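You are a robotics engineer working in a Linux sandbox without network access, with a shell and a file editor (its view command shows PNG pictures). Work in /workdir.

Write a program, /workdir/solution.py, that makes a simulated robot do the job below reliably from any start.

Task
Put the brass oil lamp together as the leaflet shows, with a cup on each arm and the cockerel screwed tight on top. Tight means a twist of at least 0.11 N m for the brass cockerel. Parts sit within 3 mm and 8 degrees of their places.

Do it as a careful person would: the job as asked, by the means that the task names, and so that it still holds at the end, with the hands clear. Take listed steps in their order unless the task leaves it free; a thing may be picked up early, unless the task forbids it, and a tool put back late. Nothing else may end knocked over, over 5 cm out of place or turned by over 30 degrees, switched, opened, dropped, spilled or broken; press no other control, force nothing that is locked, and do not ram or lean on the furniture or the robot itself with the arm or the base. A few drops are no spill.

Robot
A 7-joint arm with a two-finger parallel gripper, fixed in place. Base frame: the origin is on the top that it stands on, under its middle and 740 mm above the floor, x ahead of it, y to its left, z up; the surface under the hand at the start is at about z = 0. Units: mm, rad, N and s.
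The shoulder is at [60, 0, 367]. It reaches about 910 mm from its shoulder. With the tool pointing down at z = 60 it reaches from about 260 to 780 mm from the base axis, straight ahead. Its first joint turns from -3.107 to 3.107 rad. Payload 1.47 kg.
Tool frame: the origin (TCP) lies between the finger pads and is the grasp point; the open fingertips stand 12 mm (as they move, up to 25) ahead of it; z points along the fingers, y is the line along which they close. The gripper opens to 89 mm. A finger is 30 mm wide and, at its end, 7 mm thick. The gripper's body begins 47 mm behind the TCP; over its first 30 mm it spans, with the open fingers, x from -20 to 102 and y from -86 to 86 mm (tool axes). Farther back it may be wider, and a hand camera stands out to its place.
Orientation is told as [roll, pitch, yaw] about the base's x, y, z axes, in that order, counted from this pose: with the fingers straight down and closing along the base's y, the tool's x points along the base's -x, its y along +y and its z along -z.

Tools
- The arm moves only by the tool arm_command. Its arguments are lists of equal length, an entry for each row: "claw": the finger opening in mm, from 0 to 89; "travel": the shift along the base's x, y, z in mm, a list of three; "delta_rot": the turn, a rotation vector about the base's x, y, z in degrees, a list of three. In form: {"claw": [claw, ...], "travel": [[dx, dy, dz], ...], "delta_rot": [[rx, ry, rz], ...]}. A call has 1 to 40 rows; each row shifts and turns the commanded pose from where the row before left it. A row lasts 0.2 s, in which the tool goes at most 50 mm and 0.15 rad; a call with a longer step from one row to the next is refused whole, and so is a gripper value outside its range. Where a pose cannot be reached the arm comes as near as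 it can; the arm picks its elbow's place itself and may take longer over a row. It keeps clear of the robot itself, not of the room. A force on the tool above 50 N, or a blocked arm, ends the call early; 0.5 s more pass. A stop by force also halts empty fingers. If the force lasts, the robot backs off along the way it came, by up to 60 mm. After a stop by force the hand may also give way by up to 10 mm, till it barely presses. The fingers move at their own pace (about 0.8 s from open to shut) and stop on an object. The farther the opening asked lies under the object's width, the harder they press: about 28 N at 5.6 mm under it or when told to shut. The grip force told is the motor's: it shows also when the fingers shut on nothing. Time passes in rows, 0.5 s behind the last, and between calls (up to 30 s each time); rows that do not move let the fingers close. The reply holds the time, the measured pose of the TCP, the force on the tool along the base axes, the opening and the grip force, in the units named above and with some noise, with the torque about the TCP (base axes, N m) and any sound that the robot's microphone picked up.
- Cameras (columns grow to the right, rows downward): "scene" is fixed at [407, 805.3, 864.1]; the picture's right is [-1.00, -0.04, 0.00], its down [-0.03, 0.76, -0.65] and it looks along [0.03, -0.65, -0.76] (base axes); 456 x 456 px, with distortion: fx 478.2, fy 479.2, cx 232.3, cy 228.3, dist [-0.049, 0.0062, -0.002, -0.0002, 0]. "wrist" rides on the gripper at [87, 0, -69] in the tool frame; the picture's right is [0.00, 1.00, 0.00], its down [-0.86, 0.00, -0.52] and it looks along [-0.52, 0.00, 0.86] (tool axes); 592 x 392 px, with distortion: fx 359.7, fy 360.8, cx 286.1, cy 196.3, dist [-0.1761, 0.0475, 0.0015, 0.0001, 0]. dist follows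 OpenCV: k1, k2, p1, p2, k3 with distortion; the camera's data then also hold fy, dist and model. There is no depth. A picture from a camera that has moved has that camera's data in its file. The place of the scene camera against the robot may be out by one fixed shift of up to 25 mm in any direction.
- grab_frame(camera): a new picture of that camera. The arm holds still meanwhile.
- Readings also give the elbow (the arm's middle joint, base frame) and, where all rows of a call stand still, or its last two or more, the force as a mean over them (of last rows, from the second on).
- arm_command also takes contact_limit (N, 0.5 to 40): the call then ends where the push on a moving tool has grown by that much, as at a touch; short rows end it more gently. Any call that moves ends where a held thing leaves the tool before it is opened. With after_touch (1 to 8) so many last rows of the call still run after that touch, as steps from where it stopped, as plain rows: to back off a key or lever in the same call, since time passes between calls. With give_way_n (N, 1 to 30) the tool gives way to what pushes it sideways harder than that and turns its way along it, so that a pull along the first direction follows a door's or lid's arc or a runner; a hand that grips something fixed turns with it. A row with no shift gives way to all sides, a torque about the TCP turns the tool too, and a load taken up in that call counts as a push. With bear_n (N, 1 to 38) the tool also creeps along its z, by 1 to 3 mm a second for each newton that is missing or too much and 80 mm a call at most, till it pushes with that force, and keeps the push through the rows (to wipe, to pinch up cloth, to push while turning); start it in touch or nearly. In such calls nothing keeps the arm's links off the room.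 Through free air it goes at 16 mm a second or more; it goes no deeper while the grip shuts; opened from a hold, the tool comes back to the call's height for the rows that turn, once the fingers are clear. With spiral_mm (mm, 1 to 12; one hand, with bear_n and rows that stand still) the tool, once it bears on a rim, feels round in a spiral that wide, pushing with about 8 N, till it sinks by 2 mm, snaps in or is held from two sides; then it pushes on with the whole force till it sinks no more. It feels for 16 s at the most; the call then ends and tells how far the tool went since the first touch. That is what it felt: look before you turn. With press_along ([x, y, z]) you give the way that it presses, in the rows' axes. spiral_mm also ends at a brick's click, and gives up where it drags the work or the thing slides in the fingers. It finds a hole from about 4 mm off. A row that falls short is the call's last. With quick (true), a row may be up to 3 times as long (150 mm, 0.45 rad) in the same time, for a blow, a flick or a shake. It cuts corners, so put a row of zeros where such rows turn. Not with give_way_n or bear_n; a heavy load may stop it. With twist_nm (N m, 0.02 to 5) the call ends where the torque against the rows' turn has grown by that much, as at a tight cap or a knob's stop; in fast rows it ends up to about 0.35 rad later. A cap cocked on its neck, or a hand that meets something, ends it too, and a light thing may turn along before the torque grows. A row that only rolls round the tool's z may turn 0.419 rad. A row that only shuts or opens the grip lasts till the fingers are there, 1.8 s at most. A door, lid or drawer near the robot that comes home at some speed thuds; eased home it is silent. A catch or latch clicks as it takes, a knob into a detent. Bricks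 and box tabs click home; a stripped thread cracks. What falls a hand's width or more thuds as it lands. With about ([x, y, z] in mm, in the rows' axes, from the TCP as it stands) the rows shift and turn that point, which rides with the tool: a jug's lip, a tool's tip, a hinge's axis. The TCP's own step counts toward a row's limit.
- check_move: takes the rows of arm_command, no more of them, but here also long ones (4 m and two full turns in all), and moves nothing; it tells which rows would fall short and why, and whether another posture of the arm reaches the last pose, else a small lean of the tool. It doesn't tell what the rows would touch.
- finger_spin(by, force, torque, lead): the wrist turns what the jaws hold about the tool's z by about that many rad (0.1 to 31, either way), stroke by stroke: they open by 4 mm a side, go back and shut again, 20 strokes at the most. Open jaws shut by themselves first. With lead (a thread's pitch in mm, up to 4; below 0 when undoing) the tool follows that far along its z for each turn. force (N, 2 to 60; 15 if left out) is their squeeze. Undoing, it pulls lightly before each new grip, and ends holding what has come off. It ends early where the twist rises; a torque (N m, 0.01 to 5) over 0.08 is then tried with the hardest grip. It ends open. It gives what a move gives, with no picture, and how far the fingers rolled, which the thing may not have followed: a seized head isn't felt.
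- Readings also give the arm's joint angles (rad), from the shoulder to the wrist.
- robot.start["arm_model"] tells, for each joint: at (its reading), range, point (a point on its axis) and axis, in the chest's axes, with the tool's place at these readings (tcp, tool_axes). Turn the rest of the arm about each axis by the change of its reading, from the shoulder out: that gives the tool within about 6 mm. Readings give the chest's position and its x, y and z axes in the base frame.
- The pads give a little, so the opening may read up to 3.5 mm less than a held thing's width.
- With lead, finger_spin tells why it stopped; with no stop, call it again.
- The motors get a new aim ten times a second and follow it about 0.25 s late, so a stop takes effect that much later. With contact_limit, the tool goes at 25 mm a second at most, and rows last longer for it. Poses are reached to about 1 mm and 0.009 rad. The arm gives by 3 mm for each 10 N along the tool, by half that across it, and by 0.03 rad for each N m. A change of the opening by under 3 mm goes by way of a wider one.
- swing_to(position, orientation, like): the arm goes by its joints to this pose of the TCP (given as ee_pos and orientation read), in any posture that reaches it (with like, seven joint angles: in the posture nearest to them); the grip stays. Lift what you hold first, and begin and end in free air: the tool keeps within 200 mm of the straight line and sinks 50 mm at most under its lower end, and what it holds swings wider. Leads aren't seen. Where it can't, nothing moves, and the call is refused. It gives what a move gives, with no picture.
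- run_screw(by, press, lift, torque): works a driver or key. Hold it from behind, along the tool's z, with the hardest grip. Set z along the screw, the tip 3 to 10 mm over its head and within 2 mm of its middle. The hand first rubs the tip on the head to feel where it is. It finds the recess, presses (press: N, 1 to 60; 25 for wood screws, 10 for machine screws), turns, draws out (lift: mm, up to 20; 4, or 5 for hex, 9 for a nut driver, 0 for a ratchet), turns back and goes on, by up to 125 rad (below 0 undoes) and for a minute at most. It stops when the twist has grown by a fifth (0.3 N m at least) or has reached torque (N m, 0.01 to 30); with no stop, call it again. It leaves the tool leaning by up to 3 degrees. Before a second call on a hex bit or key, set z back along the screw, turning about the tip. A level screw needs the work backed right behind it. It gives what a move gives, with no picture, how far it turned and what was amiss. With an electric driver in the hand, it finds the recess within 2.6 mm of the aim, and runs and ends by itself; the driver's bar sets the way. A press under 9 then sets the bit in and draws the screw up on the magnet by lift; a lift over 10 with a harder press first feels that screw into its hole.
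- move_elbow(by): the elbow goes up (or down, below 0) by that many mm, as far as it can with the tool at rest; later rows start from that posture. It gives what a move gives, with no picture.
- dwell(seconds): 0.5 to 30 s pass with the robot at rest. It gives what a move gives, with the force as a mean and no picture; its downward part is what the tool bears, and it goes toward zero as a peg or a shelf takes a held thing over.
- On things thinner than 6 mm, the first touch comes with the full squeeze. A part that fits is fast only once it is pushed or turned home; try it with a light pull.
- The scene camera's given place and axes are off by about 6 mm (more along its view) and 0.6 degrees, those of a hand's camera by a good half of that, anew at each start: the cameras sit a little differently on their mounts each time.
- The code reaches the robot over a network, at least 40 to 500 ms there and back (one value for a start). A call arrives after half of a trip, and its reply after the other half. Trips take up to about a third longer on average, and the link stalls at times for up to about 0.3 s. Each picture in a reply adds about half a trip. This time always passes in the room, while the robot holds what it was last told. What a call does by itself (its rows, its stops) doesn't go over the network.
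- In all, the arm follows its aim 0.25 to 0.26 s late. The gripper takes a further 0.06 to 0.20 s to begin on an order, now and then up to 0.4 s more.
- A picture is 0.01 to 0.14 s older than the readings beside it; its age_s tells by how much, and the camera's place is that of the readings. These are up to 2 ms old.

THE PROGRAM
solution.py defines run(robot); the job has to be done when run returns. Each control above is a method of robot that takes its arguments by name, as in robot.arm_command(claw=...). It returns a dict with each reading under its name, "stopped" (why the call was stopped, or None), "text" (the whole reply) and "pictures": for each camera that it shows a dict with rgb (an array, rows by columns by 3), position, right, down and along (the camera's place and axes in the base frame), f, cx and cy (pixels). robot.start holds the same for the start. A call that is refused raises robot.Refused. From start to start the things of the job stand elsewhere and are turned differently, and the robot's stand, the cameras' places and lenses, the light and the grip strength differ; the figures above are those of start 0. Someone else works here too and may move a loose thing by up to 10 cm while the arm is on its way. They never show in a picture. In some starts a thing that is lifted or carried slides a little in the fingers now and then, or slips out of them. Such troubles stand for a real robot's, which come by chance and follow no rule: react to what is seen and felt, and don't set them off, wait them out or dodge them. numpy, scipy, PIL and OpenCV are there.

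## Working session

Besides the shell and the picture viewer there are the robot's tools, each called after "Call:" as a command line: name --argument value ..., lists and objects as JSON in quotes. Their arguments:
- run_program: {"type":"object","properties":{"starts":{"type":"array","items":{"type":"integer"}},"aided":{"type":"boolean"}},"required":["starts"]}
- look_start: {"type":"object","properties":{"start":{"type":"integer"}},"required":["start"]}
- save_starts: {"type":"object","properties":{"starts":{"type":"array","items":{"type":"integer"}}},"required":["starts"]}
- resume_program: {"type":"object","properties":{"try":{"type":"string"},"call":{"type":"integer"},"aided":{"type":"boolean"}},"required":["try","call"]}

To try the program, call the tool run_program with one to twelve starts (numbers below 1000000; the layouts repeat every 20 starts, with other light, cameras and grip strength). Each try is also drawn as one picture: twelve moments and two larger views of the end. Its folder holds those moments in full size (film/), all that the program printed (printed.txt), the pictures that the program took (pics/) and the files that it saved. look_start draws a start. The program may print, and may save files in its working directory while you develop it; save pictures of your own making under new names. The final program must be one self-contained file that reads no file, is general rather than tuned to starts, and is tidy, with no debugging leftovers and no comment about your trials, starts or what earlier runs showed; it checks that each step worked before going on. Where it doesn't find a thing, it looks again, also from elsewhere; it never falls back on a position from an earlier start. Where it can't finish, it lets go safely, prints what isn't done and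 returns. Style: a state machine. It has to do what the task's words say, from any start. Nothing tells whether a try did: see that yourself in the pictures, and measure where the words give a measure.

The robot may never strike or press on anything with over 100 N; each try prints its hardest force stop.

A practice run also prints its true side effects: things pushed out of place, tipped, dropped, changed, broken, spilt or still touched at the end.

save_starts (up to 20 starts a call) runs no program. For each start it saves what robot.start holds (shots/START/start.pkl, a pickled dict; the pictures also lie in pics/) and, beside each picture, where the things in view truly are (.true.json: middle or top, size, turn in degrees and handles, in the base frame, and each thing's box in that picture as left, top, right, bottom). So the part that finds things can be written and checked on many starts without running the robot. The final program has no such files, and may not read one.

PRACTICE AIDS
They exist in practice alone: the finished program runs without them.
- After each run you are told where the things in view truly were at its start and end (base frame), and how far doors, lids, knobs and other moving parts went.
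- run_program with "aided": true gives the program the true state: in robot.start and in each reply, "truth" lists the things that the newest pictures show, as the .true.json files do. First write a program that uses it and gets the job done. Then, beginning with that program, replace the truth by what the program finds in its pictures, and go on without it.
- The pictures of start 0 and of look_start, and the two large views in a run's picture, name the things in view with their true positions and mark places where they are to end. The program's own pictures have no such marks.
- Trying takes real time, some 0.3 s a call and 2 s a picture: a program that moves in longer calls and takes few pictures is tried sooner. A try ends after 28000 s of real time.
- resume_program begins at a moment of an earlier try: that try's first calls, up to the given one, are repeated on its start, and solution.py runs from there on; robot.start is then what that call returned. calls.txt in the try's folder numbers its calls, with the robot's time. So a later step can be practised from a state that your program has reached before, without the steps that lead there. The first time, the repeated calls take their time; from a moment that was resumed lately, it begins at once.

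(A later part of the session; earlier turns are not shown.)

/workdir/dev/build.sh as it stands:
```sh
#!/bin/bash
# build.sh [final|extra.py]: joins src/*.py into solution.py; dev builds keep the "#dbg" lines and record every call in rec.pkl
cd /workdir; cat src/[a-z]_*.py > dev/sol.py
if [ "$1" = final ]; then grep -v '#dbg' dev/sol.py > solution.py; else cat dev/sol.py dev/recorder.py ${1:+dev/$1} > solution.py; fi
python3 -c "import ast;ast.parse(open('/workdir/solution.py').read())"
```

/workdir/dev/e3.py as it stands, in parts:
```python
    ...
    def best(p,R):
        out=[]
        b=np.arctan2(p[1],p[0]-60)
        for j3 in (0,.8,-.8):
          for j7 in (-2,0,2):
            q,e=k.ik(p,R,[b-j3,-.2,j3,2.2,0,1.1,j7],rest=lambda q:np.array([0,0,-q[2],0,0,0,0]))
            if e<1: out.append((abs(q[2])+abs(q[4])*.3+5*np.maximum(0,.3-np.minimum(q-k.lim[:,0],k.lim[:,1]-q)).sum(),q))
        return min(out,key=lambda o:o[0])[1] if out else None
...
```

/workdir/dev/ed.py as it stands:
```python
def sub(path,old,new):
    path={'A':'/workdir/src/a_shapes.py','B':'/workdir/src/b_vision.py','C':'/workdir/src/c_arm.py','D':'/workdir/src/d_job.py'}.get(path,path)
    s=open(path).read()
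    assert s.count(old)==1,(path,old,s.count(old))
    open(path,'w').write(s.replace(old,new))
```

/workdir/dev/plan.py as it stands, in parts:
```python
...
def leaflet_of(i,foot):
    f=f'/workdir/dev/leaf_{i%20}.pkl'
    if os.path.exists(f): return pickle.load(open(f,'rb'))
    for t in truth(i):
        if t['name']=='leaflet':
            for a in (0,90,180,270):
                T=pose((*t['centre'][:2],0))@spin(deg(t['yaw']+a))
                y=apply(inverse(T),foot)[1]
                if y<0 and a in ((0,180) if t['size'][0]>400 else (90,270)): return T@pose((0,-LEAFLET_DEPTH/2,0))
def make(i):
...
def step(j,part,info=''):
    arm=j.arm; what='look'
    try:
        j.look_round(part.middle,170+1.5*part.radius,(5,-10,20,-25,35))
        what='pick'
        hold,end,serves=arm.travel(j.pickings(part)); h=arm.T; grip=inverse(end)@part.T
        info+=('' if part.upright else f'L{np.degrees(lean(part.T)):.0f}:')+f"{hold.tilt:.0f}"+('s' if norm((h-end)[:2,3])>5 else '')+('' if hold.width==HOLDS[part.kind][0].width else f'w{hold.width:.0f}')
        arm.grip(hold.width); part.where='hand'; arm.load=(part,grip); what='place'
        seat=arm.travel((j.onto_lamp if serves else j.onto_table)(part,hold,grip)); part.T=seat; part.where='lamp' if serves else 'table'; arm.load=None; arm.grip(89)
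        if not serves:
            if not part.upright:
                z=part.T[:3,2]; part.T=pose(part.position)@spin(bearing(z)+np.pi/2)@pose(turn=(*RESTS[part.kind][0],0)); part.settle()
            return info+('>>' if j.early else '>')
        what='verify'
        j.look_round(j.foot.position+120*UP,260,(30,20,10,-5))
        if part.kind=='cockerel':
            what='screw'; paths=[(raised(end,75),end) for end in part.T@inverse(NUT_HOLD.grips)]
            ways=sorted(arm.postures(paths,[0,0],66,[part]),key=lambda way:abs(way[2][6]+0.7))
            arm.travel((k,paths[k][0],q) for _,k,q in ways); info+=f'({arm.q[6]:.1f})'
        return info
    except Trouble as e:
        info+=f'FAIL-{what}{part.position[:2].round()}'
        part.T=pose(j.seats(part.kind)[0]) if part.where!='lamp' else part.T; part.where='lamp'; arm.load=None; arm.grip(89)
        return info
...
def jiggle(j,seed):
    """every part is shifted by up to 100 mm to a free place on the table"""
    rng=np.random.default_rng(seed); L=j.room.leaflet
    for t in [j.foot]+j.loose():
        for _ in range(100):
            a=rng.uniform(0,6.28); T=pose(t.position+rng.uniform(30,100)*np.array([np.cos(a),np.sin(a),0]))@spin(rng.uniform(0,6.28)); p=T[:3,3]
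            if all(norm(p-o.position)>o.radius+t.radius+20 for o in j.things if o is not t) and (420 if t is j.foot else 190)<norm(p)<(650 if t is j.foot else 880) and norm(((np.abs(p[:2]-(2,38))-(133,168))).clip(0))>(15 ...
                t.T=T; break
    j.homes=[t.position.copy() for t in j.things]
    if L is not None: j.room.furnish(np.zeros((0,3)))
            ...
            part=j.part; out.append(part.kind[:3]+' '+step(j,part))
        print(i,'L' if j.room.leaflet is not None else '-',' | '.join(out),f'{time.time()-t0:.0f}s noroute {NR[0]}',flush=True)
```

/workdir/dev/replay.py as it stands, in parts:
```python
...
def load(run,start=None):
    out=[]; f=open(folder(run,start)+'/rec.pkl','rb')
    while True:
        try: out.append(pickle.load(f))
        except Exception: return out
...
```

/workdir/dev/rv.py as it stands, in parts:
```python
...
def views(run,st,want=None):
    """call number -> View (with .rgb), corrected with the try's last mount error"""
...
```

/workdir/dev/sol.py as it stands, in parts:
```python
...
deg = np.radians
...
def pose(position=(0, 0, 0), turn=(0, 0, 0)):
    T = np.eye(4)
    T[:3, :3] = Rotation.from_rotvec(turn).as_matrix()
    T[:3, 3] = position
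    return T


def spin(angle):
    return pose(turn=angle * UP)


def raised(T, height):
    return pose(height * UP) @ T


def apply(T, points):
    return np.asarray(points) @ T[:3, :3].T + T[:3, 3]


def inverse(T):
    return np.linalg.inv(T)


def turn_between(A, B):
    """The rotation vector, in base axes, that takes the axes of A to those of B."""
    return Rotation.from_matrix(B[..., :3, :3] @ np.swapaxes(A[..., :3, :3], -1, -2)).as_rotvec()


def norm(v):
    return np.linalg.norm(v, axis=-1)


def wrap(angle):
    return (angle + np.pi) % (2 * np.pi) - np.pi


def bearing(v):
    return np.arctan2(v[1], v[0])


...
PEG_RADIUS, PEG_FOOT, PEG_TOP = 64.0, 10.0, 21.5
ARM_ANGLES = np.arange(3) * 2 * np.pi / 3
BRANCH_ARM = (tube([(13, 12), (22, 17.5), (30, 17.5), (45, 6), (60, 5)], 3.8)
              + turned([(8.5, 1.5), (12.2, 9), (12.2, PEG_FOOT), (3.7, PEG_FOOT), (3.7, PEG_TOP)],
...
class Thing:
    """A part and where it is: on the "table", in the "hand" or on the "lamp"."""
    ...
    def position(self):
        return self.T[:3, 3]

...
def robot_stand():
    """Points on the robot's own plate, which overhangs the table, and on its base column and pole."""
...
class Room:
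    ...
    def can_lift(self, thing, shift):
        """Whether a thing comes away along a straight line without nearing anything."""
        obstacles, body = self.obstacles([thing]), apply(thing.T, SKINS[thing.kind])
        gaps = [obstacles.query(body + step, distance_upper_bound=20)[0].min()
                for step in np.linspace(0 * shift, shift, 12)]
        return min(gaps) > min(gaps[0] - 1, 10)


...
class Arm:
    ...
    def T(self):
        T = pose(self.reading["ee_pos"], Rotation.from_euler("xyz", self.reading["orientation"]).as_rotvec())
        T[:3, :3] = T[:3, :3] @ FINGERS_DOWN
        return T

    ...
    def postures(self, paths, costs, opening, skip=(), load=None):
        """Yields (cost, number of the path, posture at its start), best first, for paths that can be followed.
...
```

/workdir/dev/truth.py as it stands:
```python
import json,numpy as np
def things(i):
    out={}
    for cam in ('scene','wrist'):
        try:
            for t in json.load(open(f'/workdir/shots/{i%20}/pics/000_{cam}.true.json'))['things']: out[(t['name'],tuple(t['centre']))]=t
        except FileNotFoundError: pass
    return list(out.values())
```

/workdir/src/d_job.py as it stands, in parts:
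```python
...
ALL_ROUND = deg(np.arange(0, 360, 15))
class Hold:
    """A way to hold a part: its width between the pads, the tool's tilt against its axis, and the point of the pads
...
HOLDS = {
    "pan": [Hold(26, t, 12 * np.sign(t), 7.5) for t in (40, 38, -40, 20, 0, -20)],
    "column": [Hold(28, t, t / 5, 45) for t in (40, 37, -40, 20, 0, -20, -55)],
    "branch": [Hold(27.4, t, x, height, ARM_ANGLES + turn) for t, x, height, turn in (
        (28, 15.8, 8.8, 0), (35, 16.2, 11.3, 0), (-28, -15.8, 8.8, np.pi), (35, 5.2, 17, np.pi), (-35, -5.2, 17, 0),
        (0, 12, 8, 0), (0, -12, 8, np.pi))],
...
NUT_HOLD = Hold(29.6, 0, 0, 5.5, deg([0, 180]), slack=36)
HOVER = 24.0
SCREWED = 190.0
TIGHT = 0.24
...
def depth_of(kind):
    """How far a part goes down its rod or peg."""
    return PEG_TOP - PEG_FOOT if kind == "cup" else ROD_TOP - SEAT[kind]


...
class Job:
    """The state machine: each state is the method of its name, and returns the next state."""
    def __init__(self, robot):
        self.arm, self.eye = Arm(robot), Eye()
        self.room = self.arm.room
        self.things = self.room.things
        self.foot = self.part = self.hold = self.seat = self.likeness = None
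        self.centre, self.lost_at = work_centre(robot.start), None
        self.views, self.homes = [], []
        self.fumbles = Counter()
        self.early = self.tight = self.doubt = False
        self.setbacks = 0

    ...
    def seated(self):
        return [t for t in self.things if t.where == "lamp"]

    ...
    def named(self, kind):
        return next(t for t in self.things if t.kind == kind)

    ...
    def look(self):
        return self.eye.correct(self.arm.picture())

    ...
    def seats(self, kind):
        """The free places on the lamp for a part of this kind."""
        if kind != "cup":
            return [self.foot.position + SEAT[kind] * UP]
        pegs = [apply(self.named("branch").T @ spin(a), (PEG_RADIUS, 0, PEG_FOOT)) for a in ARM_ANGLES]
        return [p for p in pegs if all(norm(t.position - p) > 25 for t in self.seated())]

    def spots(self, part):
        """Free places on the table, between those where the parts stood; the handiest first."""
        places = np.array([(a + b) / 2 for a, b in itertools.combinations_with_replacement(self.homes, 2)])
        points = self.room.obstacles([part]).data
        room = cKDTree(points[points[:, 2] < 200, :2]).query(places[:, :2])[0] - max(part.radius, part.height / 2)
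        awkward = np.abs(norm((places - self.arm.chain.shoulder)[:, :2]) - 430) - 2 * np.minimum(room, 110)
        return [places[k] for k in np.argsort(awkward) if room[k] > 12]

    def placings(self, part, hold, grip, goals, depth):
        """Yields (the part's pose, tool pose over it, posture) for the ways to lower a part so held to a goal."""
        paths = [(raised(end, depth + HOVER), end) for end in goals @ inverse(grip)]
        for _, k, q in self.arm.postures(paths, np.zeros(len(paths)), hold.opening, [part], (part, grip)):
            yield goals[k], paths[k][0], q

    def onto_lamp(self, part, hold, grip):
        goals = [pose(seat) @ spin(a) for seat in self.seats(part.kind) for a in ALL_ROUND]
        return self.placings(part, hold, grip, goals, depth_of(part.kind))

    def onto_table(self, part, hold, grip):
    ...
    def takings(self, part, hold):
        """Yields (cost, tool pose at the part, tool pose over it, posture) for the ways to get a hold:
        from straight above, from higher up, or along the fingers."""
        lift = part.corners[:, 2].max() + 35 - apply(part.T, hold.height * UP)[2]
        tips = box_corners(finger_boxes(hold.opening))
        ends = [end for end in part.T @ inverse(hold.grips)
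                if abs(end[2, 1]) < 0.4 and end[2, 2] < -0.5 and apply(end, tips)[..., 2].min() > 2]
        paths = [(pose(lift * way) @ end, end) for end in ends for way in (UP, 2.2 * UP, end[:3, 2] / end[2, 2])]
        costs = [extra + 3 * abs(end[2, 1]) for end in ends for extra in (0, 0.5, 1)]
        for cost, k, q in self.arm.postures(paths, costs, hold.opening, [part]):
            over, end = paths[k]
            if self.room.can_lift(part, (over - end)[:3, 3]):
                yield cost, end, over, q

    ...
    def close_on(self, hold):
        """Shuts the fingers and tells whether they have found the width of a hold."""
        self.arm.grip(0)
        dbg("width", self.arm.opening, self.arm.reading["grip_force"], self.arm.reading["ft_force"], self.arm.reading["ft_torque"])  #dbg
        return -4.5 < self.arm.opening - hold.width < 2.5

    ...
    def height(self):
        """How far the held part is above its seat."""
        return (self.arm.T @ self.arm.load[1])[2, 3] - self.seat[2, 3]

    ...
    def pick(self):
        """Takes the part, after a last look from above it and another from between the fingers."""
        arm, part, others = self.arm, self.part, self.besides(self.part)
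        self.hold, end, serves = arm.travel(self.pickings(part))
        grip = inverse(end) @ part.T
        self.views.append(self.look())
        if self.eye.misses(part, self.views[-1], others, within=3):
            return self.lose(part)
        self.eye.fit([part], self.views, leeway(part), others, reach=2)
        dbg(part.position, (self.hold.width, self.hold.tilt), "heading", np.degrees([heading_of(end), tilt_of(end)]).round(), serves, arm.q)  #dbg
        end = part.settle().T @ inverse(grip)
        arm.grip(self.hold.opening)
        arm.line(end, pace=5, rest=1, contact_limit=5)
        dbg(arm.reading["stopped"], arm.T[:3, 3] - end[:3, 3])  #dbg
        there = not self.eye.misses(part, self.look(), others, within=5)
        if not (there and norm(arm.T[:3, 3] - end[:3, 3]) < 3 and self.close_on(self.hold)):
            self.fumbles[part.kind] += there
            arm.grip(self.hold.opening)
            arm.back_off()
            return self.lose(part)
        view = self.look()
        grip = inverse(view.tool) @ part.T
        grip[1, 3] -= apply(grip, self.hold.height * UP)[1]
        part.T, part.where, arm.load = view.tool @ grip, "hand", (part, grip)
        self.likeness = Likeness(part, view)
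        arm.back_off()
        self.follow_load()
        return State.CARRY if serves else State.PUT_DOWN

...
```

```bash
cd /workdir/dev && export OMP_NUM_THREADS=1 OPENBLAS_NUM_THREADS=1 && cat > /tmp/e5.py <<'EOF'
import sys; sys.path.insert(0,'/workdir/dev')
from ed import sub
sub('D','''        self.views, self.homes = [], []
''','''        self.views, self.homes, self.dead_ends = [], [], []
''')
sub('D','''    def placings(self, part, hold, grip, goals, depth):
        """Yields (the part's pose, tool pose over it, posture) for the ways to lower a part so held to a goal."""
        paths = [(raised(end, depth + HOVER), end) for end in goals @ inverse(grip)]
        for _, k, q in self.arm.postures(paths, np.zeros(len(paths)), hold.opening, [part], (part, grip)):
            yield goals[k], paths[k][0], q

    def onto_lamp(self, part, hold, grip):
        goals = [pose(seat) @ spin(a) for seat in self.seats(part.kind) for a in ALL_ROUND]
        return self.placings(part, hold, grip, goals, depth_of(part.kind))
''','''    def unhandy(self, places):
        """How far places are from the distance at which the arm works best."""
        return np.abs(norm((places - self.arm.chain.shoulder)[..., :2]) - HANDY)

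    def placings(self, part, hold, grip, goals, depth, costs=0.0):
        """Yields (the part's pose, tool pose over it, posture) for the ways to lower a part so held to a goal."""
        paths = [(raised(end, depth + HOVER), end) for end in goals @ inverse(grip)]
        for _, k, q in self.arm.postures(paths, np.zeros(len(paths)) + costs, hold.opening, [part], (part, grip)):
            yield goals[k], paths[k][0], q

    def onto_lamp(self, part, hold, grip):
        """The ways to seat a part. The branch is so turned that none of its pegs is too near or too far for a cup."""
        goals = [pose(seat) @ spin(a) for seat in self.seats(part.kind) for a in ALL_ROUND]
        worst = np.array([max(*self.unhandy(apply(T, PEGS)), 100) for T in goals])
        costs = (worst - worst.min()) / 3.5 if part.kind == "branch" else 0.0
        return self.placings(part, hold, grip, goals, depth_of(part.kind), costs)
''')
sub('D','''        pegs = [apply(self.named("branch").T @ spin(a), (PEG_RADIUS, 0, PEG_FOOT)) for a in ARM_ANGLES]
        return [p for p in pegs if all(norm(t.position - p) > 25 for t in self.seated())]
''','''        return [p for p in apply(self.named("branch").T, PEGS) if all(norm(t.position - p) > 25 for t in self.seated())]
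''')
sub('D','''        awkward = np.abs(norm((places - self.arm.chain.shoulder)[:, :2]) - 430) - 2 * np.minimum(room, 110)
''','''        awkward = self.unhandy(places) - 2 * np.minimum(room, 110)
''')
sub('D','''HOVER = 24.0
''','''HANDY = 430.0
HOVER = 24.0
''')
sub('A','''BRANCH_ARM = (''','''PEGS = np.array([apply(spin(a), (PEG_RADIUS, 0, PEG_FOOT)) for a in ARM_ANGLES])
BRANCH_ARM = (''')
sub('D','''            if self.room.can_lift(part, (over - end)[:3, 3]):
''','''            tried = any(norm((over - T)[:3, 3]) < 8 and norm(turn_between(over, T)) < 0.1 for T in self.dead_ends)
            if not tried and self.room.can_lift(part, (over - end)[:3, 3]):
''')
sub('D','''        grip = inverse(end) @ part.T
        self.views.append(self.look())
''','''        over, grip = arm.T, inverse(end) @ part.T
        self.views.append(self.look())
''')
sub('D','''        if not (there and norm(arm.T[:3, 3] - end[:3, 3]) < 3 and self.close_on(self.hold)):
            self.fumbles[part.kind] += there
''','''        arrived = norm(arm.T[:3, 3] - end[:3, 3]) < 3
        if not (there and arrived and self.close_on(self.hold)):
            self.fumbles[part.kind] += there
            if there and not arrived:
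                self.dead_ends.append(over)
''')
sub('/workdir/dev/plan.py','''        what='verify'
''','''        if part.kind=='branch': info+='@%.0f'%np.degrees(wrap(3*(bearing(part.T[:2,0])-bearing(part.position-arm.chain.shoulder)))/3)
        what='verify'
''')
sub('/workdir/dev/plan.py','''(420 if t is j.foot else 190)<norm(p)<(650 if''','''(270 if t is j.foot else 190)<norm(p)<(680 if''')
sub('/workdir/dev/plan.py','''print(i,'L' if''','''print(i,int(norm((j.foot.position-j.arm.chain.shoulder)[:2])),'L' if''')
EOF
python3 /tmp/e5.py && ./build.sh && (timeout 570 python3 plan.py 'range(0,10)' > /tmp/a.txt 2>&1 & timeout 570 python3 plan.py 'range(10,20)' > /tmp/b.txt 2>&1; wait); cat /tmp/a.txt /tmp/b.txt | cut -c1-220
```

```text
0 351 L pan 40 | col 40 | bra 28@0 | bea 15 | coc 20(-0.7) | cup 15 | cup 15 | cup 15 34s noroute 0
1 305 L pan 40 | col 40 | bra 28@-0 | bea 15 | coc 0(0.3) | cup 15 | cup 15 | cup 15 33s noroute 0
2 273 L pan 40 | col 40 | bra 28@-1 | bea 15 | coc 0(-2.0) | cup 30 | cup 15 | cup 15 38s noroute 0
3 413 L pan 40 | col 40 | bra 28@24 | bea 15 | coc 0(-2.2) | cup 30s | cup 30 | cup 15 48s noroute 0
4 398 L pan 40 | col 40 | bra 28@15 | bea 15 | coc 20(-1.8) | cup 15 | cup 15 | cup 15 37s noroute 0
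5 384 L pan 40 | col 40 | bra 28@29 | bea 15 | coc 0(-1.5) | cup 30 | cup 15 | cup 15 38s noroute 0
6 387 L pan 40 | col 40 | bra 28@22 | bea 15 | coc 20(-2.2) | cup 30 | cup 15 | cup 15 40s noroute 0
7 387 L pan 40 | col 40 | coc -25w30>> | bra 28@4 | bea 15 | coc 0(-1.3) | cup 40 | cup 15 | cup 15 52s noroute 0
8 357 L pan 40 | col 40 | bra 28@-4 | bea 15 | coc 20(-1.4) | cup 30 | cup 30 | cup 15 41s noroute 0
9 424 L pan 40 | col 40 | bra 28@-59 | bea 15 | coc -45w30(-2.1) | cup 15 | cup 15 | cup 15 47s noroute 0
10 229 L pan 40 | col 40 | bra 28@2 | bea 15 | coc 20(0.1) | cup 30 | cup 15 | cup 15 35s noroute 0
11 314 L pan 40 | col 40 | bra 28@-7 | bea 15 | coc 20(0.2) | cup 30 | cup 15 | cup 15 36s noroute 0
12 456 L pan 40 | col 40 | bra 28@-40 | bea 15 | coc 20(-1.1) | cup 15 | cup 15 | cup 15 36s noroute 0
13 458 - pan 40 | col 40 | bra 28@53 | bea 15 | coc 0(-0.9) | cup 30 | cup 15 | cup 15 40s noroute 0
14 327 L pan 40 | col 40 | bra 28@7 | bea 15 | coc 0(-2.1) | cup 15 | cup 15 | cup 15 37s noroute 0
15 462 L pan 40 | col 40 | bra 28@-49 | bea 15 | coc 20(-1.2) | cup 30 | cup 15 | cup 15 42s noroute 0
16 380 L pan 40 | col 40 | bra 28@-14 | bea 15 | coc 0(-1.5) | cup 30 | cup 15 | cup 15 40s noroute 0
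17 430 L pan 40 | col 40 | bra 28@56 | bea 30 | coc 20(-1.5) | cup 15 | cup 15 | cup 15 36s noroute 0
18 563 L pan 40 | col 40 | cup -55>> | bra 28@-55 | bea 15 | coc 20(0.6) | cup 15 | cup 15 | cup 15 48s noroute 0
19 485 L pan 40 | col 40 | bra -28@-52 | bea 15 | coc 0(-0.4) | cup 15 | cup 15 | cup 15 41s noroute 0
```

```bash
cd /workdir/dev && export OMP_NUM_THREADS=1 OPENBLAS_NUM_THREADS=1 && cp sol.py /tmp/sol_snapshot.py && (python3 plan.py 'range(100,130)' > /tmp/a.txt 2>&1 & python3 plan.py 'range(130,160)' > /tmp/b.txt 2>&1; wait); cat /tmp/a.txt /tmp/b.txt | wc -l; cat /tmp/a.txt /tmp/b.txt | grep -E "FAIL|>|Error" | cut -c1-260
```

```text
Still running in the background as job /tmp/bash_jobs.1000/6f8420d062ca (pid 6724).
```

```bash
cat /tmp/bash_jobs.1000/6f8420d062ca/stdout
```

```text
60
110 307 L pan 40 | col 40 | bra 28@-1 | bea 15 | coc FAIL-pick[ 115. -187.] | cup 15 | cup 15 | cup 15 81s noroute 0
118 558 L pan 40 | col 40 | cup 15>> | bra 28@58 | bea 15 | coc 20(-2.0) | cup 40 | cup 15 | cup 15 60s noroute 0
129 456 L pan 40 | col 40 | bra 28@-18 | bea 15 | coc FAIL-pick[-15. 261.] | cup 30 | cup 15 | cup 15 62s noroute 0
143 325 L pan 40 | col 40 | bra 28@1 | bea 15 | coc FAIL-pick[ 184. -742.] | cup 30 | cup 15 | cup 15 65s noroute 0
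145 336 L pan 40 | col 40 | bea -15>> | bra 28@-0 | bea 15 | coc 35(0.2) | cup 30 | cup 15 | cup 15 67s noroute 0
```

```bash
cd /workdir/dev && export OMP_NUM_THREADS=1 OPENBLAS_NUM_THREADS=1 && cat > /tmp/e6.py <<'EOF'
import sys; sys.path.insert(0,'/workdir/dev')
from ed import sub
sub('D','''deg([18, -18, 162, 198])) for t in (0, 25, -25, -45)],
''','''deg([18, -18, 162, 198])) for t in (0, 25, -25, -45)]
    + [Hold(50.5, t, t / 5, 43, deg([90, -90]), exact=False) for t in (0, -25, 25, -45, 45)],
''')
sub('D','''    (tool x, and back from their end) that lies on that axis at a height. A grip is its pose in the tool frame."""

    def __init__(self, width, tilt, x, height, headings=ALL_ROUND, back=0.0, slack=20.0):
        self.width, self.opening, self.height = width, width + slack, height
''','''    (tool x, and back from their end) that lies on that axis at a height. A grip is its pose in the tool frame.
    A hold that is not exact only serves to move the part on the table."""

    def __init__(self, width, tilt, x, height, headings=ALL_ROUND, back=0.0, slack=20.0, exact=True):
        self.width, self.opening, self.height, self.exact = width, width + slack, height, exact
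''')
sub('D','''            serves = bool(ways and not self.early and next(self.onto_lamp(part, hold, hold.grips[0]), None))
''','''            serves = bool(ways and hold.exact and not self.early
                          and next(self.onto_lamp(part, hold, hold.grips[0]), None))
''')
EOF
python3 /tmp/e6.py && ./build.sh && cat > near.py <<'EOF'
# takeability of upright parts close to the robot's plate, nothing else about
from plan import *
j=make(0); j.room.fixed=robot_stand(); j.room.fence=None; rng=np.random.default_rng(1)
for kind in sys.argv[1].split(','):
    bad=[]; n=0; used=Counter()
    while n<int(sys.argv[2]):
        p=rng.uniform((-60,-280),(260,350)); t=Thing(kind,pose((*p,0))@spin(rng.uniform(0,6.28)))
        d=norm(((np.abs(p-(2,38))-(133,168))).clip(0))
        if not (5<d<90 and norm(p)>160+0.6*t.radius): continue
        n+=1; j.things[:]=[t]
        h=next((h for h in HOLDS[kind] if next(j.takings(t,h),None)),None)
        used[h and h.width]+=1
        if h is None: bad.append((int(p[0]),int(p[1]),int(d)))
    print(kind,dict(used),sorted(bad,key=lambda b:-b[2]),flush=True)
EOF
(timeout 560 python3 near.py cockerel,column,pan 50 > /tmp/a.txt 2>&1 & timeout 560 python3 near.py cup,bead,branch 50 > /tmp/b.txt 2>&1; wait); cat /tmp/a.txt /tmp/b.txt; python3 - <<'EOF'
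import json,glob,numpy as np
rows=[]
for s in range(20):
    d={}
    for f in glob.glob(f'/workdir/shots/{s}/pics/*.true.json'):
        for t in json.load(open(f))['things']: d[(t['name'].split()[-1],tuple(t['centre'][:2]))]=1
    for k,p in d:
        p=np.array(p); e=np.linalg.norm((np.abs(p-(2,38))-(133,168)).clip(0))
        if e<100: rows.append((int(e),s,k,p.astype(int).tolist()))
print(sorted(rows))
EOF
```

```text
cockerel {10: 38, None: 6, 50.5: 4, 29.6: 2} [(148, 102, 13), (45, 216, 10), (101, 214, 8), (32, 213, 7), (142, 108, 7), (140, 156, 5)]
column {28: 50} []
pan {26: 46, None: 4} [(137, -157, 28), (-12, 225, 19), (87, 223, 17), (145, 140, 10)]
cup {46: 50} []
bead {32: 50} []
branch {27.4: 44, None: 6} [(175, 152, 40), (84, 242, 36), (68, 238, 32), (137, -157, 28), (-12, 225, 19), (87, 223, 17)]
[(18, 3, 'cup', [111, -148]), (34, 9, 'cockerel', [49, 240]), (34, 16, 'cup', [-15, -164]), (66, 19, 'bead', [201, 117]), (72, 10, 'cockerel', [159, -198]), (77, 17, 'cockerel', [186, -188]), (79, 17, 'bead', [214, -6]), (80, 3, 'cup', [215, -2]), (85, 19, 'cup', [-51, 291]), (87, 4, 'cockerel', [222, 18]), (95, 12, 'cockerel', [229, -147]), (95, 16, 'pan', [230, -133])]
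```

```bash
cd /workdir/dev && cat > length.py <<'EOF'


_pickings = Job.pickings


def _lengthwise(self, part):
    """Practice only: the cockerel is first taken lengthwise."""
    if part.kind != "cockerel" or getattr(self, "_done", False) or norm(part.position) < 260:
        return _pickings(self, part)
    self._done = True
    holds = HOLDS["cockerel"][-5:]
    k = int(part.position[0]) % 5
    return (((h, end, False), over, q) for h in holds[k:] + holds[:k] for _, end, over, q in itertools.islice(self.takings(part, h), 2))


Job.pickings = _lengthwise
EOF
./build.sh length.py
```

```text
(no output)
```

Call:
run_program --starts '[49,50,62,63,67,69]'

```text
start 49: the program ran to its end; ended at 776 s after 353 calls; force stops 0; side effects: none; picture: runs/020_start49/film.png
truly, at the start (base frame, mm): lamp foot middle [276.0, 365.0, 102.0], turned -90.0 degrees; drip pan middle [339.0, 599.0, 11.0], turned 10.0 degrees; tall column middle [393.0, 240.0, 33.0], turned -65.0 degrees; three-armed branch middle [92.0, 382.0, 13.0], turned -83.0 degrees; oil cup middle [389.0, 323.0, 17.0], turned -13.0 degrees; oil cup middle [213.0, 545.0, 17.0], turned 50.0 degrees; oil cup middle [161.0, 712.0, 17.0], turned -147.0 degrees; round bead middle [88.0, 512.0, 18.0], turned -143.0 degrees; brass cockerel middle [49.0, 240.0, 34.0], turned -39.0 degrees; leaflet middle [551.0, 396.0, 133.0], turned -90.0 degrees
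truly, at the end (base frame, mm): lamp foot middle [277.0, 365.0, 102.0], turned -90.0 degrees; drip pan middle [277.0, 365.0, 51.0], turned 53.0 degrees; tall column middle [276.0, 365.0, 95.0], turned -40.0 degrees; three-armed branch middle [293.0, 361.0, 141.0], turned -104.0 degrees; oil cup middle [232.0, 319.0, 155.0], turned -118.0 degrees; oil cup middle [340.0, 349.0, 155.0], turned -74.0 degrees; oil cup middle [260.0, 427.0, 155.0], turned 126.0 degrees; round bead middle [276.0, 365.0, 172.0], turned -158.0 degrees; brass cockerel middle [278.0, 365.0, 224.0], turned 178.0 degrees; leaflet middle [551.0, 396.0, 133.0], turned -90.0 degrees
Looking for the cockerel.
The lamp is assembled.

start 50: the program ran to its end; ended at 680 s after 327 calls; force stops 0; side effects: none; picture: runs/020_start50/film.png
truly, at the start (base frame, mm): lamp foot middle [284.0, 50.0, 102.0], turned -101.0 degrees; drip pan middle [640.0, 173.0, 11.0], turned 114.0 degrees; tall column middle [399.0, -23.0, 33.0], turned 2.0 degrees; three-armed branch middle [290.0, -250.0, 13.0], turned -72.0 degrees; oil cup middle [743.0, 426.0, 17.0], turned -146.0 degrees; oil cup middle [600.0, 341.0, 17.0], turned 18.0 degrees; oil cup middle [442.0, 215.0, 17.0], turned 55.0 degrees; round bead middle [462.0, -4.0, 18.0], turned 135.0 degrees; brass cockerel middle [159.0, -198.0, 34.0], turned -161.0 degrees
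truly, at the end (base frame, mm): lamp foot middle [285.0, 51.0, 102.0], turned -101.0 degrees; drip pan middle [285.0, 51.0, 51.0], turned 54.0 degrees; tall column middle [285.0, 52.0, 95.0], turned -19.0 degrees; three-armed branch middle [301.0, 54.0, 141.0], turned -78.0 degrees; oil cup middle [348.0, 65.0, 155.0], turned 59.0 degrees; oil cup middle [243.0, 100.0, 155.0], turned 28.0 degrees; oil cup middle [266.0, -10.0, 155.0], turned 11.0 degrees; round bead middle [285.0, 51.0, 172.0], turned -164.0 degrees; brass cockerel middle [286.0, 50.0, 224.0], turned 163.0 degrees; leaflet middle [665.0, -112.0, 133.0], turned -135.0 degrees
The lamp is assembled.

start 62: the program ran to its end; ended at 775 s after 356 calls; force stops 0; side effects: none; picture: runs/020_start62/film.png
truly, at the start (base frame, mm): lamp foot middle [300.0, -131.0, 102.0], turned 17.0 degrees; drip pan middle [451.0, -318.0, 11.0], turned -25.0 degrees; tall column middle [260.0, -308.0, 33.0], turned -121.0 degrees; three-armed branch middle [52.0, -253.0, 13.0], turned 172.0 degrees; oil cup middle [617.0, -290.0, 17.0], turned 24.0 degrees; oil cup middle [470.0, -77.0, 17.0], turned -18.0 degrees; oil cup middle [775.0, -314.0, 17.0], turned -145.0 degrees; round bead middle [328.0, -304.0, 18.0], turned -105.0 degrees; brass cockerel middle [273.0, -386.0, 34.0], turned -97.0 degrees
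truly, at the end (base frame, mm): lamp foot middle [301.0, -131.0, 102.0], turned 17.0 degrees; drip pan middle [301.0, -130.0, 51.0], turned -71.0 degrees; tall column middle [301.0, -131.0, 95.0], turned -75.0 degrees; three-armed branch middle [315.0, -139.0, 141.0], turned -120.0 degrees; oil cup middle [302.0, -67.0, 155.0], turned 142.0 degrees; oil cup middle [246.0, -162.0, 155.0], turned -67.0 degrees; oil cup middle [356.0, -164.0, 155.0], turned -29.0 degrees; round bead middle [301.0, -131.0, 172.0], turned -73.0 degrees; brass cockerel middle [299.0, -131.0, 224.0], turned 13.0 degrees; leaflet middle [300.0, -546.0, 133.0], turned -179.0 degrees
Looking for the pan.
The lamp is assembled.

start 63: the program ran to its end; ended at 773 s after 374 calls; force stops 0; side effects: none; picture: runs/020_start63/film.png
truly, at the start (base frame, mm): lamp foot middle [301.0, -336.0, 102.0], turned -170.0 degrees; drip pan middle [298.0, -143.0, 11.0], turned -135.0 degrees; tall column middle [109.0, -268.0, 33.0], turned -176.0 degrees; three-armed branch middle [330.0, -628.0, 13.0], turned 166.0 degrees; oil cup middle [232.0, -481.0, 17.0], turned 1.0 degrees; oil cup middle [111.0, -148.0, 17.0], turned 79.0 degrees; oil cup middle [215.0, -2.0, 17.0], turned 164.0 degrees; round bead middle [177.0, -556.0, 18.0], turned 158.0 degrees; brass cockerel middle [154.0, -658.0, 34.0], turned -126.0 degrees; leaflet middle [532.0, -329.0, 133.0], turned -90.0 degrees
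truly, at the end (base frame, mm): lamp foot middle [301.0, -336.0, 102.0], turned -170.0 degrees; drip pan middle [300.0, -336.0, 51.0], turned 168.0 degrees; tall column middle [300.0, -337.0, 95.0], turned -176.0 degrees; three-armed branch middle [286.0, -345.0, 141.0], turned 120.0 degrees; oil cup middle [356.0, -369.0, 155.0], turned 94.0 degrees; oil cup middle [244.0, -369.0, 155.0], turned -13.0 degrees; oil cup middle [300.0, -273.0, 155.0], turned 150.0 degrees; round bead middle [300.0, -337.0, 172.0], turned 145.0 degrees; brass cockerel middle [300.0, -335.0, 224.0], turned -47.0 degrees; leaflet middle [532.0, -329.0, 133.0], turned -90.0 degrees
The cup slipped from the fingers.
Looking for the cup.
The lamp is assembled.

start 67: the program ran to its end; ended at 788 s after 376 calls; force stops 0; side effects: none; picture: runs/020_start67/film.png
truly, at the start (base frame, mm): lamp foot middle [409.0, 169.0, 102.0], turned -147.0 degrees; drip pan middle [645.0, 190.0, 11.0], turned -142.0 degrees; tall column middle [530.0, 32.0, 33.0], turned 5.0 degrees; three-armed branch middle [351.0, -106.0, 13.0], turned -130.0 degrees; oil cup middle [538.0, 279.0, 17.0], turned 157.0 degrees; oil cup middle [681.0, 352.0, 17.0], turned -56.0 degrees; oil cup middle [822.0, 342.0, 17.0], turned -126.0 degrees; round bead middle [377.0, 36.0, 18.0], turned -149.0 degrees; brass cockerel middle [291.0, 93.0, 34.0], turned -133.0 degrees; leaflet middle [648.0, -104.0, 133.0], turned -130.0 degrees
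truly, at the end (base frame, mm): lamp foot middle [410.0, 170.0, 102.0], turned -147.0 degrees; drip pan middle [409.0, 170.0, 51.0], turned 169.0 degrees; tall column middle [409.0, 170.0, 95.0], turned 17.0 degrees; three-armed branch middle [426.0, 170.0, 141.0], turned -92.0 degrees; oil cup middle [376.0, 115.0, 155.0], turned -51.0 degrees; oil cup middle [380.0, 226.0, 155.0], turned -115.0 degrees; oil cup middle [474.0, 169.0, 155.0], turned 75.0 degrees; round bead middle [410.0, 170.0, 172.0], turned -156.0 degrees; brass cockerel middle [411.0, 170.0, 224.0], turned -152.0 degrees
The lamp is assembled.

start 69: the program ran to its end; ended at 873 s after 375 calls; force stops 0; side effects: none; picture: runs/020_start69/film.png
truly, at the start (base frame, mm): lamp foot middle [276.0, 365.0, 102.0], turned -90.0 degrees; drip pan middle [339.0, 599.0, 11.0], turned 10.0 degrees; tall column middle [393.0, 240.0, 33.0], turned -65.0 degrees; three-armed branch middle [92.0, 382.0, 13.0], turned -83.0 degrees; oil cup middle [389.0, 323.0, 17.0], turned -13.0 degrees; oil cup middle [213.0, 545.0, 17.0], turned 50.0 degrees; oil cup middle [161.0, 712.0, 17.0], turned -147.0 degrees; round bead middle [88.0, 512.0, 18.0], turned -143.0 degrees; brass cockerel middle [49.0, 240.0, 34.0], turned -39.0 degrees; leaflet middle [551.0, 396.0, 133.0], turned -90.0 degrees
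truly, at the end (base frame, mm): lamp foot middle [277.0, 366.0, 102.0], turned -90.0 degrees; drip pan middle [277.0, 367.0, 51.0], turned -46.0 degrees; tall column middle [277.0, 366.0, 95.0], turned -45.0 degrees; three-armed branch middle [293.0, 367.0, 141.0], turned -89.0 degrees; oil cup middle [247.0, 311.0, 155.0], turned -56.0 degrees; oil cup middle [341.0, 367.0, 155.0], turned -60.0 degrees; oil cup middle [244.0, 422.0, 155.0], turned 130.0 degrees; round bead middle [277.0, 367.0, 172.0], turned -157.0 degrees; brass cockerel middle [278.0, 366.0, 224.0], turned 164.0 degrees
Looking for the cockerel.
The lamp is assembled.
```

```bash
cd /workdir && for s in 49 62 63 67 69; do echo == $s; awk '/PICK cockerel/{c=1} /SCREW/{c=0} c' runs/020_start$s/log.txt | grep -E "heading|width|in hand|nudge|TROUBLE|PUT_DOWN|^\[[0-9]+\] \[0" | cut -c1-110; done; grep -h -A40 "SCREW" runs/020_start67/log.txt | grep -B8 -A3 screwed | cut -c1-170; cat dev/stats.py | head -40
```

```text
== 49
[150] [ 49.63 239.45   0.04] (29.6, -45) heading [-237.  -45.] True [ 0.38  0.81  1.62  2.28 -0.64  1.87 -2.78
[171] [0.71] [ 49.53 239.3    0.02] 0.1 0.006348862955658317
[175] [ 49.69 239.25   0.19] (29.6, -45) heading [-236.  -45.] True [ 0.9   1.04  1.16  1.95 -0.82  1.75 -2.73
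[179] width 30.1 27.9 [0.3, 0.4, 0.2] [-0.02, -0.01, 0.04]
[182] in hand 30.1 [0. 0. 0.] [-0. -0.  0.] 0.62
[185] in hand 30.1 [0. 0. 0.] [-0. -0.  0.] 0.47
== 62
[167] [ 272.86 -387.03    0.46] (50.5, -45) heading [ -7. -45.] False [-0.47  0.75 -0.41  1.74 -0.23  1.32  2.
[171] width 51.3 26.7 [-0.1, 0.3, 0.6] [-0.01, 0.0, 0.0]
[174] in hand 51.3 [-0. -0.  0.] [ 0.  0. -0.] 0.62
[174] PUT_DOWN cockerel 366.5
[176] in hand 51.3 [-0. -0.  0.] [ 0.  0. -0.] 0.52
[185] [0.81] [ 440.35 -299.03    0.26] 0.1 0.2415150814324707
[187] [ 440.24 -298.94    0.37] (10, 0) heading [-210.   -0.] True [-0.7   0.38  0.04  2.19 -0.02  0.58 -0.13]
[191] width 9.8 27.0 [-0.1, 0.1, -0.1] [0.03, -0.01, -0.01]
[194] in hand 9.8 [-0. -0.  0.] [-0.  0.  0.] 0.63
[196] in hand 9.8 [-0. -0.  0.] [-0.  0.  0.] 0.61
== 63
[152] [ 152.99 -659.87    0.01] (50.5, 25) heading [-34.  25.] False [-1.44  0.77 -0.07  1.61  0.72  0.59  1.6
[156] width 51.0 28.0 [0.0, 0.8, -0.6] [-0.02, 0.02, -0.01]
[159] in hand 51.0 [-0. -0.  0.] [-0.  0.  0.] 0.79
[159] PUT_DOWN cockerel 313.7
[161] in hand 51.0 [-0. -0.  0.] [-0.  0.  0.] 0.35
[170] [0.81] [ 130.56 -464.84    0.16] 0.1 0.1417749299154714
[172] [ 130.08 -464.96    0.16] (10, 0) heading [-242.   -0.] True [-1.38  0.34 -0.04  2.24  0.02  0.55 -0.36]
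[176] width 9.9 28.1 [0.0, 0.7, 0.8] [0.01, 0.0, 0.02]
[179] in hand 9.9 [ 0. -0.  0.] [ 0. -0. -0.] 0.8
[182] in hand 9.9 [ 0. -0.  0.] [ 0. -0. -0.] 0.44
== 67
[159] [290.22  92.71   0.14] (50.5, -25) heading [-222.  -25.] False [ 0.47 -0.24  0.1   3.02 -1.06  0.46  2.3
[163] width 51.2 27.9 [-0.6, -0.6, 4.6] [-0.1, 0.06, -0.02]
[166] in hand 51.2 [ 0. -0.  0.] [-0. -0. -0.] 0.66
[166] PUT_DOWN cockerel 356.4
[169] in hand 51.2 [ 0. -0.  0.] [-0. -0. -0.] 0.51
[178] [0.83] [433.17 -29.58   0.4 ] 0.0 0.3886407930798254
[180] [433.16 -29.78   0.54] (10, 0) heading [-165.   -0.] True [-0.18  0.11  0.1   2.6  -0.03  0.43 -0.31]
[184] width 10.0 28.5 [0.6, -0.4, -0.3] [-0.02, 0.02, -0.04]
[187] in hand 10.0 [ 0.  0. -0.] [ 0. -0.  0.] 0.64
[190] in hand 10.0 [ 0.  0. -0.] [ 0. -0.  0.] 0.57
== 69
[151] [ 49.83 239.27   0.14] (29.6, -45) heading [-237.  -45.] True [ 0.38  0.81  1.63  2.28 -0.64  1.87 -2.78
[172] [0.78] [ 49.71 239.61   0.08] 0.1 0.05202176186461549
[176] [ 49.81 239.57   0.22] (29.6, -45) heading [-236.  -45.] True [ 0.91  1.04  1.16  1.95 -0.82  1.76 -2.73
[180] width 29.8 27.9 [1.2, 0.4, 1.6] [-0.05, 0.01, 0.03]
[183] in hand 29.8 [ 0. -0.  0.] [0. 0. 0.] 0.6
[186] in hand 29.8 [ 0. -0.  0.] [0. 0. 0.] 0.46
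[193] in hand 29.8 [ 0. -0.  0.] [0. 0. 0.] 0.47
[194]   nudge [0.58 0.12 3.84] [-1.5, -4.6, 6.0] chest axes: [[1.0, 0.0, 0.0001], [0.0, 1.0, 0.0001], [-0.0001
[196] in hand 29.8 [0.02 0.06 0.  ] [ 0.4 -0.1 -0. ] 0.45
[197]   nudge [ 0.23 -0.62 -1.55] [0.6, -0.2, 0.1] stopped in row 8: it sank and bears again, or is held from 
[256]   None [ 0.67 -0.25 31.1 ] [-1.7, -1.1, 4.8] [0.03, 0.04, 0.03] 1.295
[262] width 29.0 28.2 [0.4, 0.1, -0.1] [0.07, 0.09, 0.04]
[263]   None [ 0.87 -0.85 30.4 ] [0.1, -2.8, 5.7] [-0.04, 0.13, -0.01] 1.295
[269] width 28.9 28.0 [1.3, 0.6, 0.8] [0.07, 0.03, 0.0]
[270]   None [ 0.87 -0.95 29.8 ] [1.4, -2.6, 4.3] [-0.03, 0.03, 0.04] 1.29
[273] width 28.8 27.7 [-2.1, -1.7, 0.7] [0.09, 0.09, -0.01]
[274]   stopped in row 16: the torque grew by th [ 0.97  0.15 29.9 ] [-0.1, -0.5, 0.0] [-0.05, -0.03, -0.03] -0.164
[275]   stopped in row 5: the torque grew by the [ 1.07  0.15 29.9 ] [-0.1, -0.4, -0.1] [0.06, 0.05, -0.09] -0.056
[276] screwed True [0. 0. 0.]
[278] VERIFY cockerel 620.3
[282] lamp [0.78] [409.27 170.01  -0.  ] [ 0.04 -0.04 -0.  ]
[282] cockerel [0.77] [  0.38  -0.89 189.78] [-0.53  0.36  1.42]
import sys,glob,re,collections,numpy as np
S=collections.defaultdict(list); X=collections.defaultdict(list)
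for d in sorted(glob.glob('/workdir/runs/'+sys.argv[1])):
    st=None
    for l in open(d+'/log.txt'):
        m=re.match(r'\[\d+\] ([A-Z_]+) (\w*)',l)
        if m: st,part=m.groups(); continue
        m=re.match(r'\[\d+\] +(sees )?(\w+)? ?\[([\d. ]+)\] ?(\[[\d. ]+\])? ?(\[[^\]]*\])?(.*)',l)
        if m and st in('MEASURE','PICK','CARRY','VERIFY','INSPECT') and len(m.group(3).split())==1:
            key=(st,m.group(2) or part); S[key].append(float(m.group(3)))
            if st=='INSPECT': X[key].append([*map(float,m.group(5)[1:-1].split()),float(m.group(6).split()[0])])
for k in sorted(S): print(k,len(S[k]),np.sort(S[k])[:4],'med',np.median(S[k]),np.abs(X[k]).max(0) if k in X else '')
```

```bash
cd /workdir && for d in runs/01[3-9]_* runs/020_*; do awk -v d=$(basename $d) '/^\[[0-9]+\] [A-Z_]+ /{ if($2=="SLIPPED"){print d, st, $0} else if ($2!="TROUBLE" && $2!="PRACTICE") st=$2" "$3}' $d/log.txt; done | cut -c1-100; echo; cat runs/01[3-9]_*/log.txt runs/020_*/log.txt | grep -cE "\] (CARRY|PUT_DOWN)"; ls -d runs/01[3-9]_* runs/020_* | wc -l
```

```text
013_start11 PICK cup [256] SLIPPED [796.5 292.4  90.6] ['chest axes: [[1.0, 0.0, 0.0], [0.0, 1.0, 0.
013_start2 CARRY cockerel [185] SLIPPED [ 300.2 -131.4  259.5] ['chest axes: [[1.0, 0.0, 0.0], [0.0,
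013_start5 PICK pan [41] SLIPPED [589.9 119.3  80.5] ['chest position: [0.0, -0.1, 366.8]', 'chest a
013_start5 PICK cup [295] SLIPPED [747.8 349.6  91.2] ['chest axes: [[1.0, 0.0, 0.0], [0.0, 1.0, 0.0
013_start8 PICK bead [163] SLIPPED [322.5  23.8  93. ] ['chest axes: [[1.0, 0.0, 0.0], [0.0, 1.0, 0.
014_start14 CARRY pan [82] SLIPPED [635.5 247.   84.1] stopped: the held thing left the tool; the co
015_start13 CARRY column [79] SLIPPED [337.  181.8 109.9] stopped: the held thing left the tool; the
015_start13 PUT_DOWN column [105] SLIPPED [391.8 198.1 169. ] stopped: the held thing left the tool;
015_start13 PUT_DOWN column [129] SLIPPED [480.7 205.   85.2] stopped: the held thing left the tool;
016_start14 CARRY bead [170] SLIPPED [439.4  46.3  58.2] stopped: the held thing left the tool; the 
016_start16 PICK column [64] SLIPPED [  41.9 -363.1  123.7] chest axes: [[1.0, 0.0, 0.0], [0.0, 1.0,
016_start16 PICK column [117] SLIPPED [  53.4 -363.7   83.7] chest axes: [[1.0, 0.0, 0.0], [0.0, 1.0
017_start23 CARRY branch [111] SLIPPED [ 301.  -333.1  268. ] stopped: the held thing left the tool;
017_start23 CARRY cup [313] SLIPPED [288.3 -64.  170. ] stopped: the held thing left the tool; the c
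018_start14 PICK bead [150] SLIPPED [390.9  14.5  96.2] chest axes: [[1.0, 0.0, 0.0], [0.0, 1.0, 0.0
018_start15 PICK branch [135] SLIPPED [ 327.4 -150.3   89.2] stopped in row 5: the held thing left t
019_start45 PICK pan [34] SLIPPED [588.7 117.   83.6] chest axes: [[1.0, 0.0, 0.0], [0.0, 1.0, 0.0],
019_start57 PICK column [64] SLIPPED [583.1 203.5 124.3] chest axes: [[1.0, 0.0, 0.0], [0.0, 1.0, 0.
019_start57 PICK bead [153] SLIPPED [217.8  -6.7  96.4] chest axes: [[1.0, 0.0, 0.0], [0.0, 1.0, 0.0
019_start58 PICK cup [122] SLIPPED [ 840.  -271.7   92.2] stopped in row 5: the held thing left the 
019_start58 LOWER cup [406] SLIPPED [ 625.5 -130.6  212. ] stopped in row 1: the held thing left the
019_start59 PICK cup [269] SLIPPED [-53.1 294.2  91.3] stopped in row 5: the held thing left the too
020_start63 CARRY cup [303] SLIPPED [ 311.2 -183.6  180.7] stopped: the held thing left the tool; th

459
50
```

```bash
cd /workdir/dev && ./build.sh
```

```text
(no output)
```

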